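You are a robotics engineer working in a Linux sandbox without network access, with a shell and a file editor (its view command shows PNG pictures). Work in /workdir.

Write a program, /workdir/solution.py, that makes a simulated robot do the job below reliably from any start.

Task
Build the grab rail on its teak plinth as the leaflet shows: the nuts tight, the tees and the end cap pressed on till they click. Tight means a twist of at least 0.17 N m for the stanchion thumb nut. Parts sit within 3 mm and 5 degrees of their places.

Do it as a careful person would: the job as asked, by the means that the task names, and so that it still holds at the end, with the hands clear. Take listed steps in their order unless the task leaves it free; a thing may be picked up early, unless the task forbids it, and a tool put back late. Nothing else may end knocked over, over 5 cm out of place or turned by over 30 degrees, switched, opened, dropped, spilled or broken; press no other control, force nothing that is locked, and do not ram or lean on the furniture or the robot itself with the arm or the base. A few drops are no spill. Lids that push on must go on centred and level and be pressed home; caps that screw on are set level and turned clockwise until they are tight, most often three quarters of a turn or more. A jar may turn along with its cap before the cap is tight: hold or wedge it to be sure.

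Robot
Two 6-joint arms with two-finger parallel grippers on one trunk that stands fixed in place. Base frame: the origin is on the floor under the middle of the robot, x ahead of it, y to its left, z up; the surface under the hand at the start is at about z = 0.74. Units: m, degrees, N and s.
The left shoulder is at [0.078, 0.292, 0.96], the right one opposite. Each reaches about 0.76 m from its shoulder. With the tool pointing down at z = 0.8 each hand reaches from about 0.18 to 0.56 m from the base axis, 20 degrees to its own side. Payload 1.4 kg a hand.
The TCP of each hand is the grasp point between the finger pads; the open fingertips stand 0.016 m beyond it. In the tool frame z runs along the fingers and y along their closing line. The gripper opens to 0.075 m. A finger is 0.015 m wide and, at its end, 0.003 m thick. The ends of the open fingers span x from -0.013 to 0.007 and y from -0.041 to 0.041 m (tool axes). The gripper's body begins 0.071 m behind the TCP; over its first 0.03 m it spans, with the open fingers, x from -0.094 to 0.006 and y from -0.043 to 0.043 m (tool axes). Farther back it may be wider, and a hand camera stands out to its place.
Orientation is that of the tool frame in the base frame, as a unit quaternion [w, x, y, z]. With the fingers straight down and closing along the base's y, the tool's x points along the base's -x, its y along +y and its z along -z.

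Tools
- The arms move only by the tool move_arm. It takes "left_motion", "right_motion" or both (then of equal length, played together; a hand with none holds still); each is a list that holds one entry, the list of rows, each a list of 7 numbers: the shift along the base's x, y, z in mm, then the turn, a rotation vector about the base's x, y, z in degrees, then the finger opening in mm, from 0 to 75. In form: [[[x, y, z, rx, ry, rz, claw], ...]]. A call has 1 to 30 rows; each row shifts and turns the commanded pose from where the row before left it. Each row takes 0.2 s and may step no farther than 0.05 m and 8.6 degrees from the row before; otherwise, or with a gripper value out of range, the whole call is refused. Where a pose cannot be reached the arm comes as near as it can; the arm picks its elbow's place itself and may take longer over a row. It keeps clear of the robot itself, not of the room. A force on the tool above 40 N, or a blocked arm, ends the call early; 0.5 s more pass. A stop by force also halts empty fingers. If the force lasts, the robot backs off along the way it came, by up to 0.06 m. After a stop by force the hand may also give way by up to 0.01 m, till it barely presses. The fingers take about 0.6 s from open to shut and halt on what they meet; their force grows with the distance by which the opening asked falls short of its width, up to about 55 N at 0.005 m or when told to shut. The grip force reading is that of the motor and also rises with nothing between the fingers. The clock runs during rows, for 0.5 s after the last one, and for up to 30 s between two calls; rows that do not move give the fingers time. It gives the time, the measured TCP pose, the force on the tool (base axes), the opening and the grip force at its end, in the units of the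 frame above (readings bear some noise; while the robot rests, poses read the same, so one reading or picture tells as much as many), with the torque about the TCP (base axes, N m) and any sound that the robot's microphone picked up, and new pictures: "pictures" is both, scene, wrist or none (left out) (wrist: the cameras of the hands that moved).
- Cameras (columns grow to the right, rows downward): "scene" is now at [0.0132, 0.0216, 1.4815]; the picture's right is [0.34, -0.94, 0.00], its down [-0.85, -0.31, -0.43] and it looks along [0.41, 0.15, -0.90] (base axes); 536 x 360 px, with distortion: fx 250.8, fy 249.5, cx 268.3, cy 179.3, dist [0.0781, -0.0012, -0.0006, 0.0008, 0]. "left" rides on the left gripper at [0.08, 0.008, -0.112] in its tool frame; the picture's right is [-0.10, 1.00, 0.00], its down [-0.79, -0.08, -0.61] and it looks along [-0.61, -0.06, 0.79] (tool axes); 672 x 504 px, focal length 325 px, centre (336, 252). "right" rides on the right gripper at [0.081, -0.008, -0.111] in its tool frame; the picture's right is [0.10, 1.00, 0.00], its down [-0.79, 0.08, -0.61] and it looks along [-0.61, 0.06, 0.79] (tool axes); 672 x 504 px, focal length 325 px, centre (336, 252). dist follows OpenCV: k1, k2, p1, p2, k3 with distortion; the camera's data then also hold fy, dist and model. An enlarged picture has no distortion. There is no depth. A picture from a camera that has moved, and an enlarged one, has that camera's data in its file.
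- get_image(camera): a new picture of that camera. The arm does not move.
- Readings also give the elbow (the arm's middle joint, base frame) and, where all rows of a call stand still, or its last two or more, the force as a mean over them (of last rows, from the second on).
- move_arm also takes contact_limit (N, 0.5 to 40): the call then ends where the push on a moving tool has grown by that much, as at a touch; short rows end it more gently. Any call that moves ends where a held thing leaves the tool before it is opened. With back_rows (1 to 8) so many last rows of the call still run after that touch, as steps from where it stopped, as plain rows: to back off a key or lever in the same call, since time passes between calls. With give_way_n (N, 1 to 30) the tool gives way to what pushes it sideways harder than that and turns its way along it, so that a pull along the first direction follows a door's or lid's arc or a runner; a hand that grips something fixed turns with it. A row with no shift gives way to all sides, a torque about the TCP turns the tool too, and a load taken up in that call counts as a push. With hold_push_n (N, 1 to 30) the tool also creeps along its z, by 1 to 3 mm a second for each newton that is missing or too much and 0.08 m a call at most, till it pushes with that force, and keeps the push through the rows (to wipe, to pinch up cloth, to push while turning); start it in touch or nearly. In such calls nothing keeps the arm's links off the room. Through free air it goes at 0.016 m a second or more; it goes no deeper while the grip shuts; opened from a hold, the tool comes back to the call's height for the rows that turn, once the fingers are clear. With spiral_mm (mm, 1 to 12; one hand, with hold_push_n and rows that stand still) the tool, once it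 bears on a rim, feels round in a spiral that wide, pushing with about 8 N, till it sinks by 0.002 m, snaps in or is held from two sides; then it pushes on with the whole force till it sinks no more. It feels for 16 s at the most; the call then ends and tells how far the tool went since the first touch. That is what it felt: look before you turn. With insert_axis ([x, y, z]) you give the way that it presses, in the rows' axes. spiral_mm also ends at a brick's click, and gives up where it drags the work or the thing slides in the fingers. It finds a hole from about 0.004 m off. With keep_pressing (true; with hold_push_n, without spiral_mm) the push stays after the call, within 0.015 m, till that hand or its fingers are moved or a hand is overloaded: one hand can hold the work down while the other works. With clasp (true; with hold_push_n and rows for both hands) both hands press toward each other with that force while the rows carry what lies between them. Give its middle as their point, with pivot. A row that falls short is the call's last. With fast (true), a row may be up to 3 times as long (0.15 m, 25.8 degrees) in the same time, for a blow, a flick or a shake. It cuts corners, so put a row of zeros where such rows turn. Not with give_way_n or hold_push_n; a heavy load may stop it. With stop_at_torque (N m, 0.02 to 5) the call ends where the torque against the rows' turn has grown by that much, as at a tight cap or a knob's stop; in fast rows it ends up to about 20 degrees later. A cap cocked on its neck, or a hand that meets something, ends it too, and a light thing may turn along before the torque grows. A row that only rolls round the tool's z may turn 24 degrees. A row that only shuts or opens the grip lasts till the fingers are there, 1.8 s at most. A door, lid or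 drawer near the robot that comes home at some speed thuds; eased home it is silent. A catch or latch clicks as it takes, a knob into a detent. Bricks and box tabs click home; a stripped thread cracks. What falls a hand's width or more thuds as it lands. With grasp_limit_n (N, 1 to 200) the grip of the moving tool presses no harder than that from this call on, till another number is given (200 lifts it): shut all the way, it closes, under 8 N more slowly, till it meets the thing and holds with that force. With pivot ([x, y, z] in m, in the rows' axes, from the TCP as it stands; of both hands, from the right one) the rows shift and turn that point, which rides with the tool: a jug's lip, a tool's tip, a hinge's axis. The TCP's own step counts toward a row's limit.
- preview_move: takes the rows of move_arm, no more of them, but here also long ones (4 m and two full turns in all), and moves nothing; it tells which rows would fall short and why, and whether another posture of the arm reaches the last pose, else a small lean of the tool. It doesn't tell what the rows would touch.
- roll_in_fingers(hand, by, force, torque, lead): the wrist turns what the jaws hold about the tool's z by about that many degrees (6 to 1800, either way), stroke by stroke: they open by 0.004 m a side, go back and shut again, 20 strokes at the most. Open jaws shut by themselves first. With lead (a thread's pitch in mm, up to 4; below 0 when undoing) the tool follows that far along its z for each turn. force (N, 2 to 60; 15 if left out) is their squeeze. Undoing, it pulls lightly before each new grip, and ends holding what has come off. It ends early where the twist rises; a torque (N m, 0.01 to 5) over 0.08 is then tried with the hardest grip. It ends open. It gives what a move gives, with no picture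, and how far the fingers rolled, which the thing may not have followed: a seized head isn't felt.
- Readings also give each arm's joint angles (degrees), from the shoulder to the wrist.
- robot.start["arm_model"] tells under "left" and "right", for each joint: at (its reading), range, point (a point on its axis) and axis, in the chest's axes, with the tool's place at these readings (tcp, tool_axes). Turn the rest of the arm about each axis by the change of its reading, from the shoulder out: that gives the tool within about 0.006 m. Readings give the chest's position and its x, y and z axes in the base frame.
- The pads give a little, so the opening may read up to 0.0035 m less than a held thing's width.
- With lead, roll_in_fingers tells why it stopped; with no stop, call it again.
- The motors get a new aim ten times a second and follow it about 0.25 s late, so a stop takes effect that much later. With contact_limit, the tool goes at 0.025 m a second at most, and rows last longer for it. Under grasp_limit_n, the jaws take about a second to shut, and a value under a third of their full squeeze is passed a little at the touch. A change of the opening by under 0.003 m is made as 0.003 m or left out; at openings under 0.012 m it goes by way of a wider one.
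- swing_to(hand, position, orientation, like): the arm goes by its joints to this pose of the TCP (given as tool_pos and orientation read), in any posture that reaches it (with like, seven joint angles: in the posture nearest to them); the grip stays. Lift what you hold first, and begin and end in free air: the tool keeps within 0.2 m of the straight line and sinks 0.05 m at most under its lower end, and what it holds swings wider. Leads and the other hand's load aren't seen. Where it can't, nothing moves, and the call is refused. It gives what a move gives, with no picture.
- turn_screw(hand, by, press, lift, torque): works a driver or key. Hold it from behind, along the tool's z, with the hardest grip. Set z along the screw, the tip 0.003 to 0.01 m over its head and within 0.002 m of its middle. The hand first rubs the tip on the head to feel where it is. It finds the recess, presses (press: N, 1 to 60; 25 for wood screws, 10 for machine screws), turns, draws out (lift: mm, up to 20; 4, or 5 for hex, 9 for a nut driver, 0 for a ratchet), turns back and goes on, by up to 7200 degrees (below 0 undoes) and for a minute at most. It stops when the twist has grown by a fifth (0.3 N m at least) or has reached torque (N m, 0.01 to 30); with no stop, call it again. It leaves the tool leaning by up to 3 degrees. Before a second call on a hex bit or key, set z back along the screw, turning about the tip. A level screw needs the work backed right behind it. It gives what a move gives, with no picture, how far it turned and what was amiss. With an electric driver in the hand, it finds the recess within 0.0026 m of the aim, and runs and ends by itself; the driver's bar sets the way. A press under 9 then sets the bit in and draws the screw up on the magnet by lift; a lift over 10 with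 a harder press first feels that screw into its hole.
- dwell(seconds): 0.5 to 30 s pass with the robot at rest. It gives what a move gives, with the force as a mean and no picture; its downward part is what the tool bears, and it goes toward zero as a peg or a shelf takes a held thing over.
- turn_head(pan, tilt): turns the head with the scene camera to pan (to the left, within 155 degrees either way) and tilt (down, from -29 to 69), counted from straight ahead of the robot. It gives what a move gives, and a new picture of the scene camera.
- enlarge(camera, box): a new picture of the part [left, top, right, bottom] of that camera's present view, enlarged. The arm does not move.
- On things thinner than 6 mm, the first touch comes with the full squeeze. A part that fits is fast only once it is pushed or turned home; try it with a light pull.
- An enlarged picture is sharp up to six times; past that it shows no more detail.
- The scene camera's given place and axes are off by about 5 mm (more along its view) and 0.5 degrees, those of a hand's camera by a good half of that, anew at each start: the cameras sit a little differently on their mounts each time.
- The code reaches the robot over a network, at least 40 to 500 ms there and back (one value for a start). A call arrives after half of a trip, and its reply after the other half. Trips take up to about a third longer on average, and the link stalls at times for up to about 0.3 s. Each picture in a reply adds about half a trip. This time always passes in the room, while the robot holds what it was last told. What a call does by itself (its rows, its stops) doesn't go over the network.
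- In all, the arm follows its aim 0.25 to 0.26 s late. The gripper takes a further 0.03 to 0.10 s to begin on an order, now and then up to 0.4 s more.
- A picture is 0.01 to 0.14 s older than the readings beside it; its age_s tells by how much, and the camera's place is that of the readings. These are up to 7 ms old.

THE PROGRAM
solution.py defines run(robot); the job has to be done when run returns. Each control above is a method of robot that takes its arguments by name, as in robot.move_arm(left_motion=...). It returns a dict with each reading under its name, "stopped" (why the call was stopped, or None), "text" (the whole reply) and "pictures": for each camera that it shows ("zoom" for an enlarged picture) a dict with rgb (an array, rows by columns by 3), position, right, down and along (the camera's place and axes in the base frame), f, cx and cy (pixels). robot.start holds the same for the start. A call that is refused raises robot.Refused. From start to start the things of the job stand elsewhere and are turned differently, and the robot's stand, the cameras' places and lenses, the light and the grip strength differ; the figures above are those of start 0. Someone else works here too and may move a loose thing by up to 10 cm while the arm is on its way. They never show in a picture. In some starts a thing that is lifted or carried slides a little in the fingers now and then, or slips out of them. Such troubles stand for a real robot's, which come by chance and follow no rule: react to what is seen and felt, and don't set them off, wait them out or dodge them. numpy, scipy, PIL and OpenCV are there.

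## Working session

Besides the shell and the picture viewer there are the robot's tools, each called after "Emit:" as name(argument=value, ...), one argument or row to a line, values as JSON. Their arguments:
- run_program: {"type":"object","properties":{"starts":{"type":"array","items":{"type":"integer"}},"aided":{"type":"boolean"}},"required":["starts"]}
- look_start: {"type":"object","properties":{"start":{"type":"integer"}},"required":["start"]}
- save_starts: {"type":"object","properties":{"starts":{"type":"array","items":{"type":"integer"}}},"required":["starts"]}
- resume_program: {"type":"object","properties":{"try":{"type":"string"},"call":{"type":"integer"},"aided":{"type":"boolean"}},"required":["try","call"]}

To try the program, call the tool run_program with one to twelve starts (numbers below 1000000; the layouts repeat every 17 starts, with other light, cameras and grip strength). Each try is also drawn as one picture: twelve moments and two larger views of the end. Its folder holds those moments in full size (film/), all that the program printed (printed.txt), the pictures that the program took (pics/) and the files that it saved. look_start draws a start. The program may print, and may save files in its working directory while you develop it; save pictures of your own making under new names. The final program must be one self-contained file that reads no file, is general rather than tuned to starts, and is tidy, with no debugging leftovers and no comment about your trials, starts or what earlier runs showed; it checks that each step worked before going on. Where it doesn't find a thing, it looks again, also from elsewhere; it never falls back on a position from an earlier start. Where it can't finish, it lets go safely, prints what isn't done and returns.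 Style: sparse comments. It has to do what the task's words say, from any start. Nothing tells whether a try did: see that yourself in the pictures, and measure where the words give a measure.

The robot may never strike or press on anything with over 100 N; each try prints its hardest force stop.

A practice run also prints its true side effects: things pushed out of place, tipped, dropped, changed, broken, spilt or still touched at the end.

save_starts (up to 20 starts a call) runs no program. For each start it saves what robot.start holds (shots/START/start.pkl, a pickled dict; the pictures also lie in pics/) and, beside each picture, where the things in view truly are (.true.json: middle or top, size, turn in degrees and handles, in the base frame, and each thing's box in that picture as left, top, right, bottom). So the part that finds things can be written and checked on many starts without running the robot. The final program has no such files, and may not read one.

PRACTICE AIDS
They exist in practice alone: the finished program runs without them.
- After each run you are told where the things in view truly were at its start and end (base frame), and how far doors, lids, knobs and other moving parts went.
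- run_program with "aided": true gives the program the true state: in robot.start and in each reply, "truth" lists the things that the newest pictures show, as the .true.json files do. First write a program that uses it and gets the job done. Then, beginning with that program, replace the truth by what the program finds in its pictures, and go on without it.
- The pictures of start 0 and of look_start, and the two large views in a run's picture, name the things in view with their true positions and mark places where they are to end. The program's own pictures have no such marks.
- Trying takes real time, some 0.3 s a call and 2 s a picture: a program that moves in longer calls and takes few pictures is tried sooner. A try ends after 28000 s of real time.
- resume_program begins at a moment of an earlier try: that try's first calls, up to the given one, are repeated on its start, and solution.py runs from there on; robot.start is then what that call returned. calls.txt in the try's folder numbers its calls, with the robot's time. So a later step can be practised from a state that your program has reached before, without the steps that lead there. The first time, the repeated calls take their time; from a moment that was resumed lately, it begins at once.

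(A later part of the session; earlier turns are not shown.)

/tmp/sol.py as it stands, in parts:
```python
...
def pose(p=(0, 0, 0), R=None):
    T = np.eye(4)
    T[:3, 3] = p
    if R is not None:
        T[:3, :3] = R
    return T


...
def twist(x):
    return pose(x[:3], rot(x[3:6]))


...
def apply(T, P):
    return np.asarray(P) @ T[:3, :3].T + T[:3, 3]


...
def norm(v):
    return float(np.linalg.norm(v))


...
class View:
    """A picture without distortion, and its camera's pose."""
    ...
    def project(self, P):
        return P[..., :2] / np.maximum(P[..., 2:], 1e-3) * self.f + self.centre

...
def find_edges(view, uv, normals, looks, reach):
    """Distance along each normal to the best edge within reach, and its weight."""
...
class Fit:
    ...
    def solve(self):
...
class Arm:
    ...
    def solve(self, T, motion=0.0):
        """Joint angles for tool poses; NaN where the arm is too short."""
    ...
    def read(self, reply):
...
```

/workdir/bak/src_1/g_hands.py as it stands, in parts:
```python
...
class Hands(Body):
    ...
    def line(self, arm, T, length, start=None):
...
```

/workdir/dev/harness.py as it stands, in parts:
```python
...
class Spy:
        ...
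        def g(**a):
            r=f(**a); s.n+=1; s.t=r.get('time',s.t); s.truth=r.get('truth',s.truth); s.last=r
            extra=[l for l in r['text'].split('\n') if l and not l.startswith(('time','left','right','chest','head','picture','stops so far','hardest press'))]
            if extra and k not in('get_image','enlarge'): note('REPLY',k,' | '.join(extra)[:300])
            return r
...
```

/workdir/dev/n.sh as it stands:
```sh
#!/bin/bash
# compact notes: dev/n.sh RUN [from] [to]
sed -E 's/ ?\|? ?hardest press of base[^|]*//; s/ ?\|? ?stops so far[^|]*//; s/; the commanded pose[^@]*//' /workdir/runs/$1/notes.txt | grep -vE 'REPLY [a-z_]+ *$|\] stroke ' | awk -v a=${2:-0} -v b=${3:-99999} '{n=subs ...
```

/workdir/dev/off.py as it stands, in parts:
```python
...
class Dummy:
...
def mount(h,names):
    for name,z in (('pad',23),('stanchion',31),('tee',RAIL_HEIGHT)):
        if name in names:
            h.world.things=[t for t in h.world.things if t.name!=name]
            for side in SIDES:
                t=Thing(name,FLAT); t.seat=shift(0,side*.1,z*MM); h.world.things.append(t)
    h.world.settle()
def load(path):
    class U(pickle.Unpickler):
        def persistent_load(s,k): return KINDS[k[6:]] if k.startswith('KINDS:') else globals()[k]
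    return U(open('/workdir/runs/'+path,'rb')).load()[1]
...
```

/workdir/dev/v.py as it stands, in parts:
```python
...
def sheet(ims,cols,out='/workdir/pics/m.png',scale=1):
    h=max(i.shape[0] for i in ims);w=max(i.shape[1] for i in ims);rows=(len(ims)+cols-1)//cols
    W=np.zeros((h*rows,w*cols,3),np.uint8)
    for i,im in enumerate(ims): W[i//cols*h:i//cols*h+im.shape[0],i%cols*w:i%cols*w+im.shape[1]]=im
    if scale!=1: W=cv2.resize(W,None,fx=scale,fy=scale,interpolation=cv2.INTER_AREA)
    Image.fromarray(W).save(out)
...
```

View /workdir/pics/m.png

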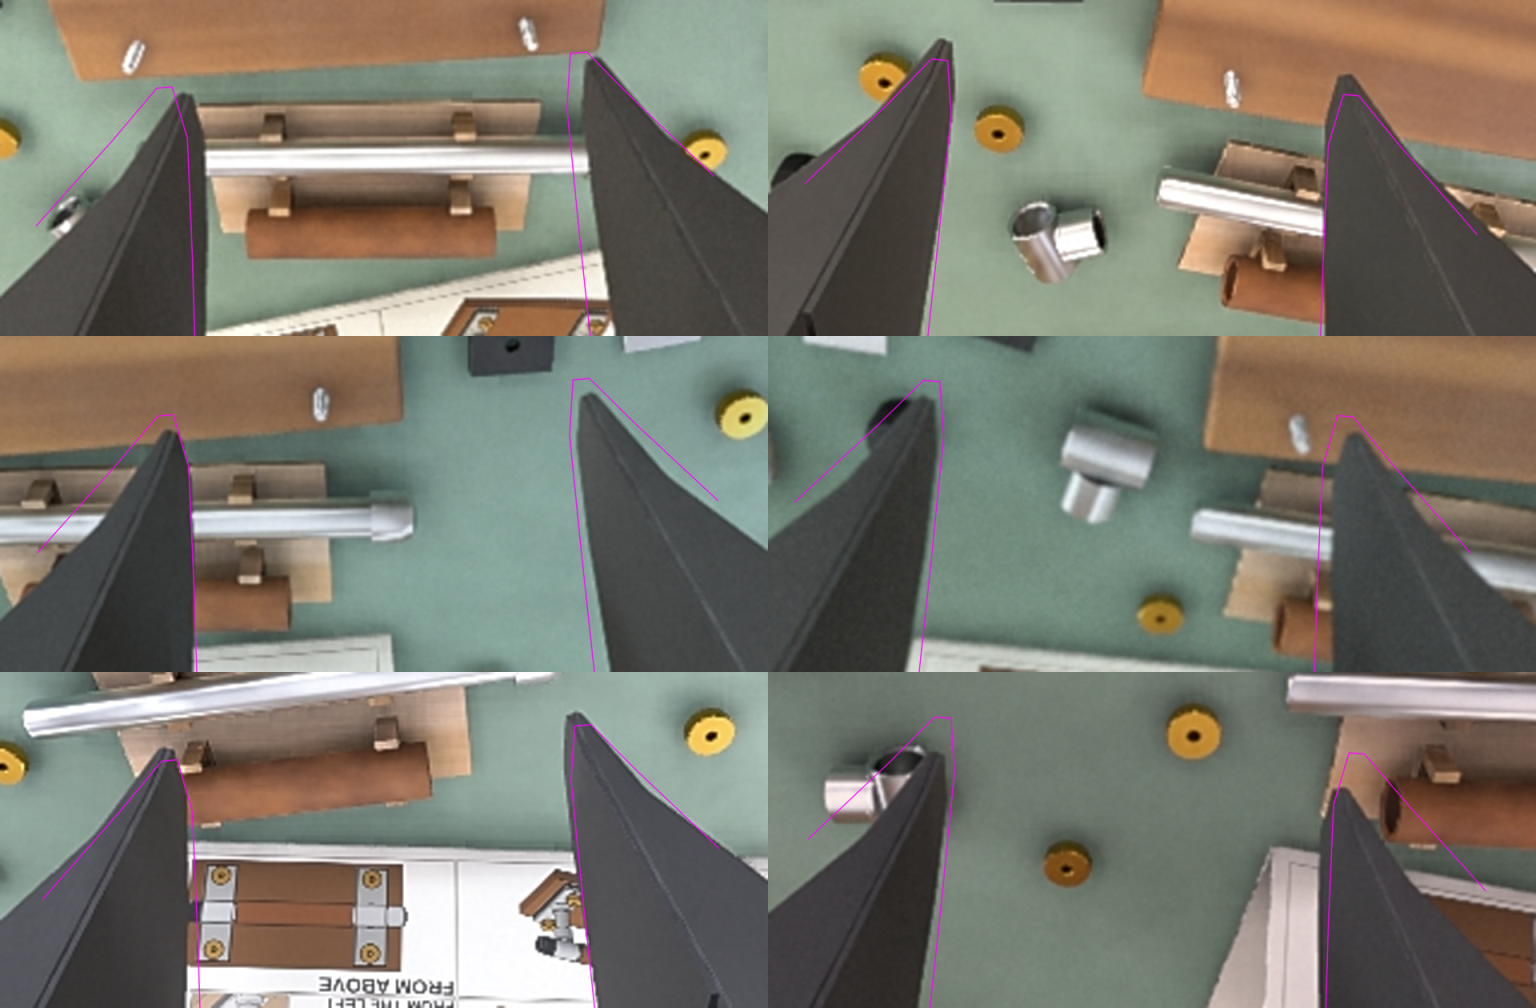

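```bash
cd /workdir && cat > dev/fing3.py <<'E'
exec(open('/workdir/dev/off.py').read())
from scipy.optimize import least_squares
from scipy.sparse import lil_matrix
S=sorted(int(d) for d in __import__('os').listdir('/workdir/shots'))
data=[]
for s in S:
    st=pickle.load(open(f'/workdir/shots/{s}/start.pkl','rb'))
    for n in('left','right'):
        a=Arm(n,st); v=View(st['pictures'][n]); v.pose=a.mount.copy(); data.append((s,n,v,st[n+'_width']/MM))
V0=np.array([(7,15,-25),(7,7,-5),(6.5,2,16),(6.5,0,16),(-5,0,16),(-38,0,-17)],float)
SP=np.array([(1,3,.01),(1,3,5),(1,1,1),(1,.5,1),(3,.3,1),(5,.3,.01)])
seg=np.concatenate([np.full(n,k) for k,n in enumerate((14,12,2,6,24))]); at=np.concatenate([(np.arange(n)+.5)/n for n in (14,12,2,6,24)])
def proj(V,x,v,w):
    C=inv(v.pose@twist(x)); U=[];N=[]
    for side in SIDES:
        P=(V*(1,side,1)+(0,side*w/2,0))*MM; uv=v.project(apply(C,P)); d=np.diff(uv,axis=0); d/=np.linalg.norm(d,axis=1)[:,None]
        U.append(v.project(apply(C,P[seg]+at[:,None]*(P[seg+1]-P[seg])))); N.append((d[:,::-1]*(1,-1)*-side)[seg])
    return np.vstack(U),np.vstack(N)
XS=np.r_[[2.5*MM]*3,[.3*DEG]*3]
X=np.zeros((len(data),6)); V=V0.copy()
for reach in (14,9,5,3,2.2,2.2,2.2):
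    T=[]
    for (s,n,v,w),x in zip(data,X):
        uv,N=proj(V,x,v,w); off,wt=find_edges(v,uv,N,np.array(['dark']*len(uv)),reach); T.append((np.sum(uv*N,1)+off,N,wt))
    sc=max(.4,reach/5)
    for it in range(3):
        n=18+6*len(data); H=np.eye(n); g=np.r_[((V-V0)/SP).ravel(),(X/XS).ravel()]; E=[]
        for k,((s,nm,v,w),x,(t,N,wt)) in enumerate(zip(data,X,T)):
            f=lambda V,x: np.sum(proj(V,x,v,w)[0]*N,1)-t
            e=f(V,x); J=np.array([(f(V+d.reshape(6,3),x)-e)/1e-3 for d in np.diag(SP.ravel()*1e-3)]+[(f(V,x+d)-e)/1e-3 for d in np.diag(XS*1e-3)]).T
            ww=.3*wt/(1+(e/sc/(3-it))**2)**2/sc**2; i=np.r_[np.arange(18),18+6*k+np.arange(6)]
            H[np.ix_(i,i)]+=J.T@(J*ww[:,None]); g[i]+=J.T@(ww*e); E.append(e)
        d=-np.linalg.solve(H,g); V=V+d[:18].reshape(6,3)*SP*(reach<12); X=X+d[18:].reshape(-1,6)*XS
    print(reach,np.median(np.abs(E)),np.mean(np.abs(E)<.6))
print(V); print((X/UNITS).mean(0),(X/UNITS).std(0)); print(np.median(E,0))
ims=[]
for (s,n,v,w),x in zip(data[:6],X):
    im=cv2.resize(v.rgb.astype(np.uint8)[180:320,180:500],None,fx=3,fy=3,interpolation=cv2.INTER_CUBIC)
    uv,N=proj(V,x,v,w)
    for p,nn in zip((uv-(180,180)+.5)*3-.5,N): cv2.line(im,tuple((p*16).astype(int)),tuple(((p+4*nn)*16).astype(int)),(255,0,255),1,cv2.LINE_AA,4)
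    ims.append(im)
sheet(ims[:4],2,scale=.8)
E
python3 dev/fing3.py
```

```text
14 2.050614598873125 0.20887698042870456
9 0.3245852713269244 0.7421947809878844
5 0.1626852198563995 0.8887465051258154
3 0.13125483304830254 0.8950372786579683
2.2 0.12382033825520011 0.8960857409133272
2.2 0.12434103977362554 0.8959692451071761
2.2 0.12450513114838913 0.896784715750233
[[  7.18  12.42 -25.  ]
 [  7.1    7.12 -12.02]
 [  6.89   2.36  15.34]
 [  5.82  -0.05  15.82]
 [ -5.85  -0.26  14.42]
 [-32.49   0.65 -17.  ]]
[-0.01 -0.13  0.2   0.01  0.05  0.08] [1.9  1.71 3.44 0.09 0.09 0.14]
[-0.   -0.   -0.01 -0.01 -0.01 -0.    0.   -0.    0.02  0.02  0.02  0.02 -0.   -0.12 -0.07 -0.   -0.04 -0.03 -0.05 -0.04 -0.07 -0.09 -0.08 -0.08 -0.12  0.07  0.06  0.03  0.2   0.04 -0.05 -0.11 -0.12  0.22  0.49  0.39
  0.27  0.15  0.07 -0.02 -0.11 -0.19 -0.32 -0.38 -0.38 -0.33 -0.3  -0.27 -0.19 -0.15 -0.09 -0.05  0.01  0.06  0.12  0.16  0.23  0.25 -0.    0.   -0.   -0.    0.02  0.03  0.03  0.04  0.05  0.05  0.05  0.05  0.02 -0.06
  0.03  0.11  0.09  0.08  0.06  0.05  0.03  0.02  0.03  0.    0.    0.26 -0.01  0.    0.06  0.02 -0.03 -0.1  -0.1   0.27  0.61  0.47  0.32  0.24  0.12  0.04 -0.04 -0.13 -0.2  -0.3  -0.3  -0.3  -0.23 -0.19 -0.15 -0.08
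 -0.02  0.03  0.08  0.14  0.22  0.28  0.36  0.41]
```

View /workdir/pics/m.png

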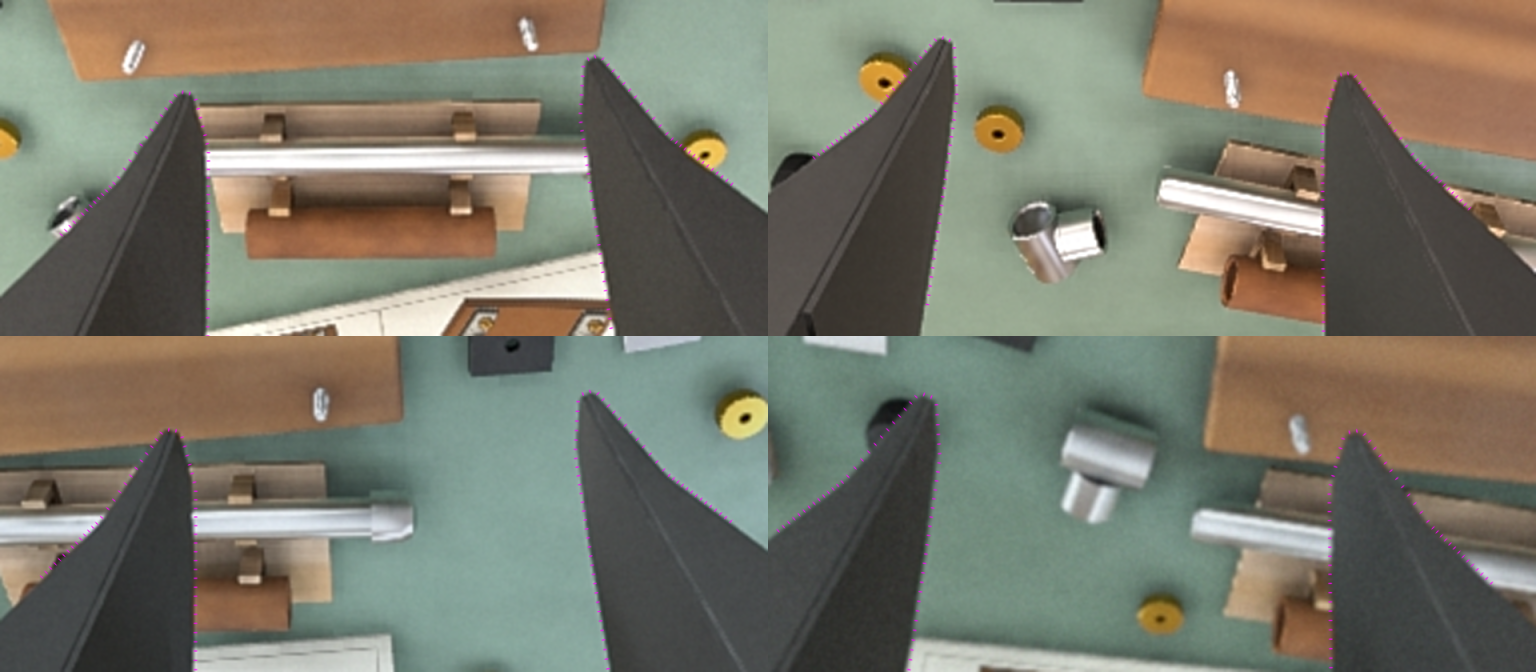

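```bash
cd /workdir && W=170 dev/n.sh 049_start8 730 900 | grep -vE 'line_up|pick' | head -90; grep -l shove runs/*/notes.txt
```

```text
[748 1495s] shove 372 375.4 [-1.6  3.4  2.1  1.  -0.  -0.3] [ 2.3  1.2 -1.6] [-1.6 -3.4 -1.1]
[749 1496s] shove 368 368.0 [-2.2  0.  -1.4 -0.   0.   0.2] [-3.   0.5 -2.2] [-2.3 -3.1 -0.5]
[750 1498s] shove 360 360.2 [-2.2  0.3 -1.3 -0.2  0.   0.2] [-2.8  1.5 -2.2] [-2.9 -3.  -0.4]
[751 1499s] shove 352 353.1 [-1.7  1.1 -1.4 -0.1  0.   0.1] [-3.4  2.1 -3.1] [-2.8 -4.3 -1. ]
[773 1532s] grip [ 0.   1.2  0.2 -0.2  1.2  0.2] [ 1.1 -0.5  0.6]
[775 1534s] grip [-1.2  3.2 -0.7 -1.3  3.2 -1.9] [-0.2 -0.6  1.8]
[777 1538s] grip [-0.5 -0.5 -1.2 -0.5 -0.5 -1.1] [1.2 0.3 1.6]
[778 1540s] shove 342 342.7 [-2.1  0.9 -1.1 -0.   0.  -0. ] [-2.   1.2 -2.7] [1.  0.1 1.3]
[779 1542s] shove 331 333.3 [-2.9  2.5 -0.3  0.4 -0.  -0.1] [-3.7  3.  -2.9] [1.1 0.8 1. ]
[780 1543s] shove 320 322.1 [-3.6  2.3 -1.2  0.3 -0.   0.1] [-4.3  2.9 -3.8] [ 0.9 -0.6  2.1]
[781 1545s] shove 311 313.3 [-3.   2.2 -0.8  0.6 -0.   0. ] [-2.7  1.5 -2.7] [0.4 0.  1.2]
[782 1547s] shove 300 303.4 [-2.9  3.3 -0.4  0.6 -0.  -0.1] [-2.8  2.  -3.9] [0.8 0.4 1.4]
[783 1548s] shove 289 293.3 [-2.8  4.2 -0.   0.9 -0.   0. ] [-3.5  2.3 -2.5] [ 0.3 -0.4  0.4]
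[784 1550s] shove 286 290.0 [-1.9  4.2 -0.1  0.9 -0.  -0. ] [-3.7  2.6 -1.6] [0.8 0.5 0.8]
[787 1553s] retake [-0.  10.7  2.6] [ 0.  -0.3 -1. ] [-0.   1.  -0.3] 137.85279433689908
[794 1571s] shove 275 276.2 [-0.7  1.4 -1.3  0.2 -0.   0.1] [ 2.4  2.1 -1.4] [0.3 0.1 0.6]
[795 1572s] shove 264 264.3 [-1.3  0.6 -0.6  0.   0.   0.3] [ 2.2  2.6 -0.4] [-0.5 -0.2  0.5]
[796 1574s] shove 253 253.2 [-0.7  0.5 -0.8 -0.1  0.   0.2] [ 2.8  1.1 -0.7] [-0.5  0.6  1. ]
[797 1575s] shove 242 241.5 [-0.2 -0.3 -0.8 -0.1  0.   0.2] [ 2.9  2.  -1.5] [0.2 0.7 1.3]
[798 1577s] shove 231 232.0 [-0.6  1.3 -0.9 -0.2  0.   0.1] [ 1.   2.6 -0.5] [ 0.8 -0.1  0. ]
[799 1578s] shove 220 219.7 [ 0.2 -0.  -0.4 -0.1  0.  -0.1] [ 1.7  1.  -1.4] [ 0.6  0.2 -0.3]
[800 1580s] shove 209 209.5 [-0.1  0.8 -0.1 -0.   0.   0. ] [ 0.6  1.7 -2.4] [ 0.7  1.2 -0.4]
[801 1582s] shove 198 200.2 [-0.2  2.4  0.2  0.3 -0.  -0. ] [-0.5  3.7 -1.8] [0.  0.5 0.1]
[802 1583s] shove 187 187.8 [ 0.   1.   0.2  0.4 -0.  -0.2] [ 0.6  1.6 -1.8] [0.1 0.3 0.4]
[803 1585s] shove 176 183.0 [-0.1  7.2  0.1  1.7 -0.  -0.1] [-0.1  5.1 -0.5] [-0.1 -0.8 -0.1]
[804 1587s] shove 165 181.2 [-0.5 16.3  0.2  3.8 -0.   0.1] [ 0.3  8.  -1.9] [ 0.5 -1.   0.7]
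[805 1589s] shove 161 180.8 [-0.4 19.4  0.3  4.6 -0.   0.1] [-0.6  8.9 -2.2] [0.2 0.4 0.7]
[806 1590s] shove 177 183.0 [ 1.8  5.7 -0.   2.1 -0.  -0.1] [-3.3 -0.3 -2.3] [ 0.3 -0.3  0.4]
[808 1598s] shove 166 180.7 [ 0.1 14.3  0.1  3.2 -0.   0.1] [ 0.9  7.4 -1.9] [-0.5 -2.8 -0.2]
[809 1600s] shove 161 179.7 [-0.5 18.9  0.2  4.6 -0.   0.1] [ 3.2  8.  -0.9] [-1.3 -3.7 -0.5]
[810 1601s] shove 177 181.6 [ 1.1  4.8 -1.2  2.2 -0.   0. ] [ 2.7 -0.3 -2.5] [-2.2 -3.1  0.1]
[812 1609s] shove 166 179.8 [-0.5 14.  -0.5  3.  -0.   0.3] [ 1.2  6.  -1.7] [-1.5 -3.6  0.8]
[813 1611s] shove 160 178.7 [-0.8 18.7 -0.2  4.3 -0.   0.2] [-1.5  8.3 -3.6] [-1.7 -2.5  0.4]
[814 1612s] shove 176 181.1 [ 1.6  5.2 -0.6  1.8 -0.   0. ] [ 2.9 -0.6 -3. ] [-1.2 -1.8 -0.2]
[816 1620s] shove 165 180.2 [ 0.3 15.2  0.2  3.6 -0.   0.2] [ 2.7  7.3 -2.3] [-2.3 -3.   0.4]
[817 1622s] shove 160 179.3 [ 0.2 18.9  0.3  4.4 -0.   0.1] [ 1.1  8.2 -3.5] [-2.3 -2.3  0.5]
[818 1623s] shove 176 181.9 [ 1.   5.6 -1.7  1.8 -0.   0.1] [ 2.8 -0.3  0. ] [-1.2 -1.2 -0.6]
[820 1632s] shove 165 180.1 [-0.8 14.8 -0.3  2.8 -0.   0.4] [ 2.4  5.6 -1.9] [-2.1 -3.  -0.1]
[821 1633s] shove 160 179.0 [-0.8 18.7  0.2  4.4 -0.   0.3] [ 1.   6.7 -2.1] [-1.3 -3.5  0.3]
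[821 1633s] TROUBLE thread_tube Failed the tube does not go through @ thread_tube>feed 
[826 1640s] retake [-0. 11.  8.] [ 0.  0. -1.] [-0. -1. -0.] 120.0
[833 1658s] shove 167 175.2 [-0.   8.  -0.6  1.8 -0.  -0.5] [2.6 5.  1.1] [-0.8 -2.4 -0.4]
[834 1660s] shove 156 173.9 [-0.  17.3 -0.8  3.9 -0.  -0.4] [0.4 8.2 2.9] [-1.7 -2.1  1.2]
[835 1662s] shove 154 173.6 [ 0.1 19.  -1.1  4.5 -0.  -0.3] [0.2 8.3 2.9] [-1.6 -0.5  1.3]
[836 1663s] shove 170 175.3 [-0.3  5.2 -1.2  1.7 -0.  -0.1] [0.5 0.1 1.3] [-0.7 -2.6  0.1]
[838 1671s] shove 159 166.5 [-0.4  7.4 -1.2  2.  -0.  -0.2] [0.7 1.6 2.4] [-0.5 -1.7 -0.2]
[839 1673s] shove 152 162.3 [-0.2  9.6 -1.1  2.2 -0.   0. ] [-1.7  4.4  1. ] [-1.3 -2.1  0. ]
[843 1682s] shove 150 158.6 [-0.4  8.2 -1.2  2.2 -0.   0. ] [-2.   2.6  1.3] [0.  2.4 3.4]
[844 1684s] shove 139 145.4 [-0.5  6.  -1.1  2.1 -0.  -0.2] [-2.4  2.6  0.2] [1.2 2.2 3. ]
[845 1686s] shove 128 135.0 [-0.2  6.6 -1.   2.  -0.  -0.1] [-1.3  2.2  1.1] [0.3 2.2 3.1]
[846 1687s] shove 121 128.0 [-0.6  6.7 -1.1  1.9 -0.   0. ] [-2.8  1.5  0.8] [0.1 1.2 2.1]
[847 1689s] shove 116 122.3 [-0.7  6.  -1.   1.8 -0.  -0.1] [-3.   3.5  0.4] [0.9 1.9 2.5]
[848 1691s] shove 106 119.2 [-0.4 12.8 -0.9  2.9 -0.  -0. ] [-1.1  7.6  3.3] [0.8 1.8 2.6]
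[849 1692s] shove 116 120.8 [-0.2  4.6 -1.2  1.6 -0.  -0. ] [1.1 0.7 5.5] [0.3 2.2 2.3]
[849 1692s] CHECKPOINT 13 849
[868 1724s] ENTRY cap 17 9.8 [-1.6 -2.1  2.7]
[870 1728s] press 0.25 [(array([ 4.5, -7.5, -3.8]), array([-2. ,  2. ,  0.8, -0. , -0.7,  0.5])), (array([ 3.1,  6.6, -1.8]), array([ 2.4, -2.8, -1. ,  0.8, -0. , -0.7]))
[871 1730s] press 0.38 [(array([  1.8, -11.3,  -3.5]), array([-2.2,  2.8,  1. , -0.1, -0.8,  0.6])), (array([ 3.1, 12.4, -1.8]), array([ 1.8, -3.6, -0.6,  0.6, -0.2, -0.8
[872 1731s] REPLY move_arm heard: snap
[872 1731s] press 0.50 [(array([  1.4, -14.5,  -5.1]), array([-1.9,  4.2,  1.4, -0.3, -1.2,  0.6])), (array([ 2.7, 15.6, -2.1]), array([ 1.6, -4.2, -0.3,  0.5, -0.2, -0.9
[875 1736s] CHECKPOINT 14 875
[878 1742s] grip ends [-79.5  72. ] 0.40 0.03
[885 1758s] nudge [0.3 3.  0.5] [-2.  -4.3  0.5]
[886 1760s] nudge [0.3 1.5 0.3] [-1.1 -3.2  0.2]
[887 1761s] nudge [0.3 1.  0.6] [-1.7 -3.8  0.1]
[888 1762s] nudge [0.1 0.3 0.5] [-3.5 -4.1  0.2]
[893 1770s] grip ends [-75.8  75.8] 0.40 0.03
[899 1781s] grip ends [-75.8  75.8] 0.40 0.02
[899 1781s] RESULT 0.0 [   0.1 -123.3  112.2]
[899 1781s] CHECKPOINT 15 899
[899 1781s] END [('teak plinth', [0.319, 0.079, 0.763], -90.0), ('stanchion pad', [0.318, 0.179, 0.767], -90.0), ('rail stanchion', [0.318, 0.179, 0.804], -89.0), ('stanc
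runs/041_start1/notes.txt
runs/042_start1/notes.txt
runs/043_start1/notes.txt
runs/046_start1/notes.txt
runs/049_start8/notes.txt
```

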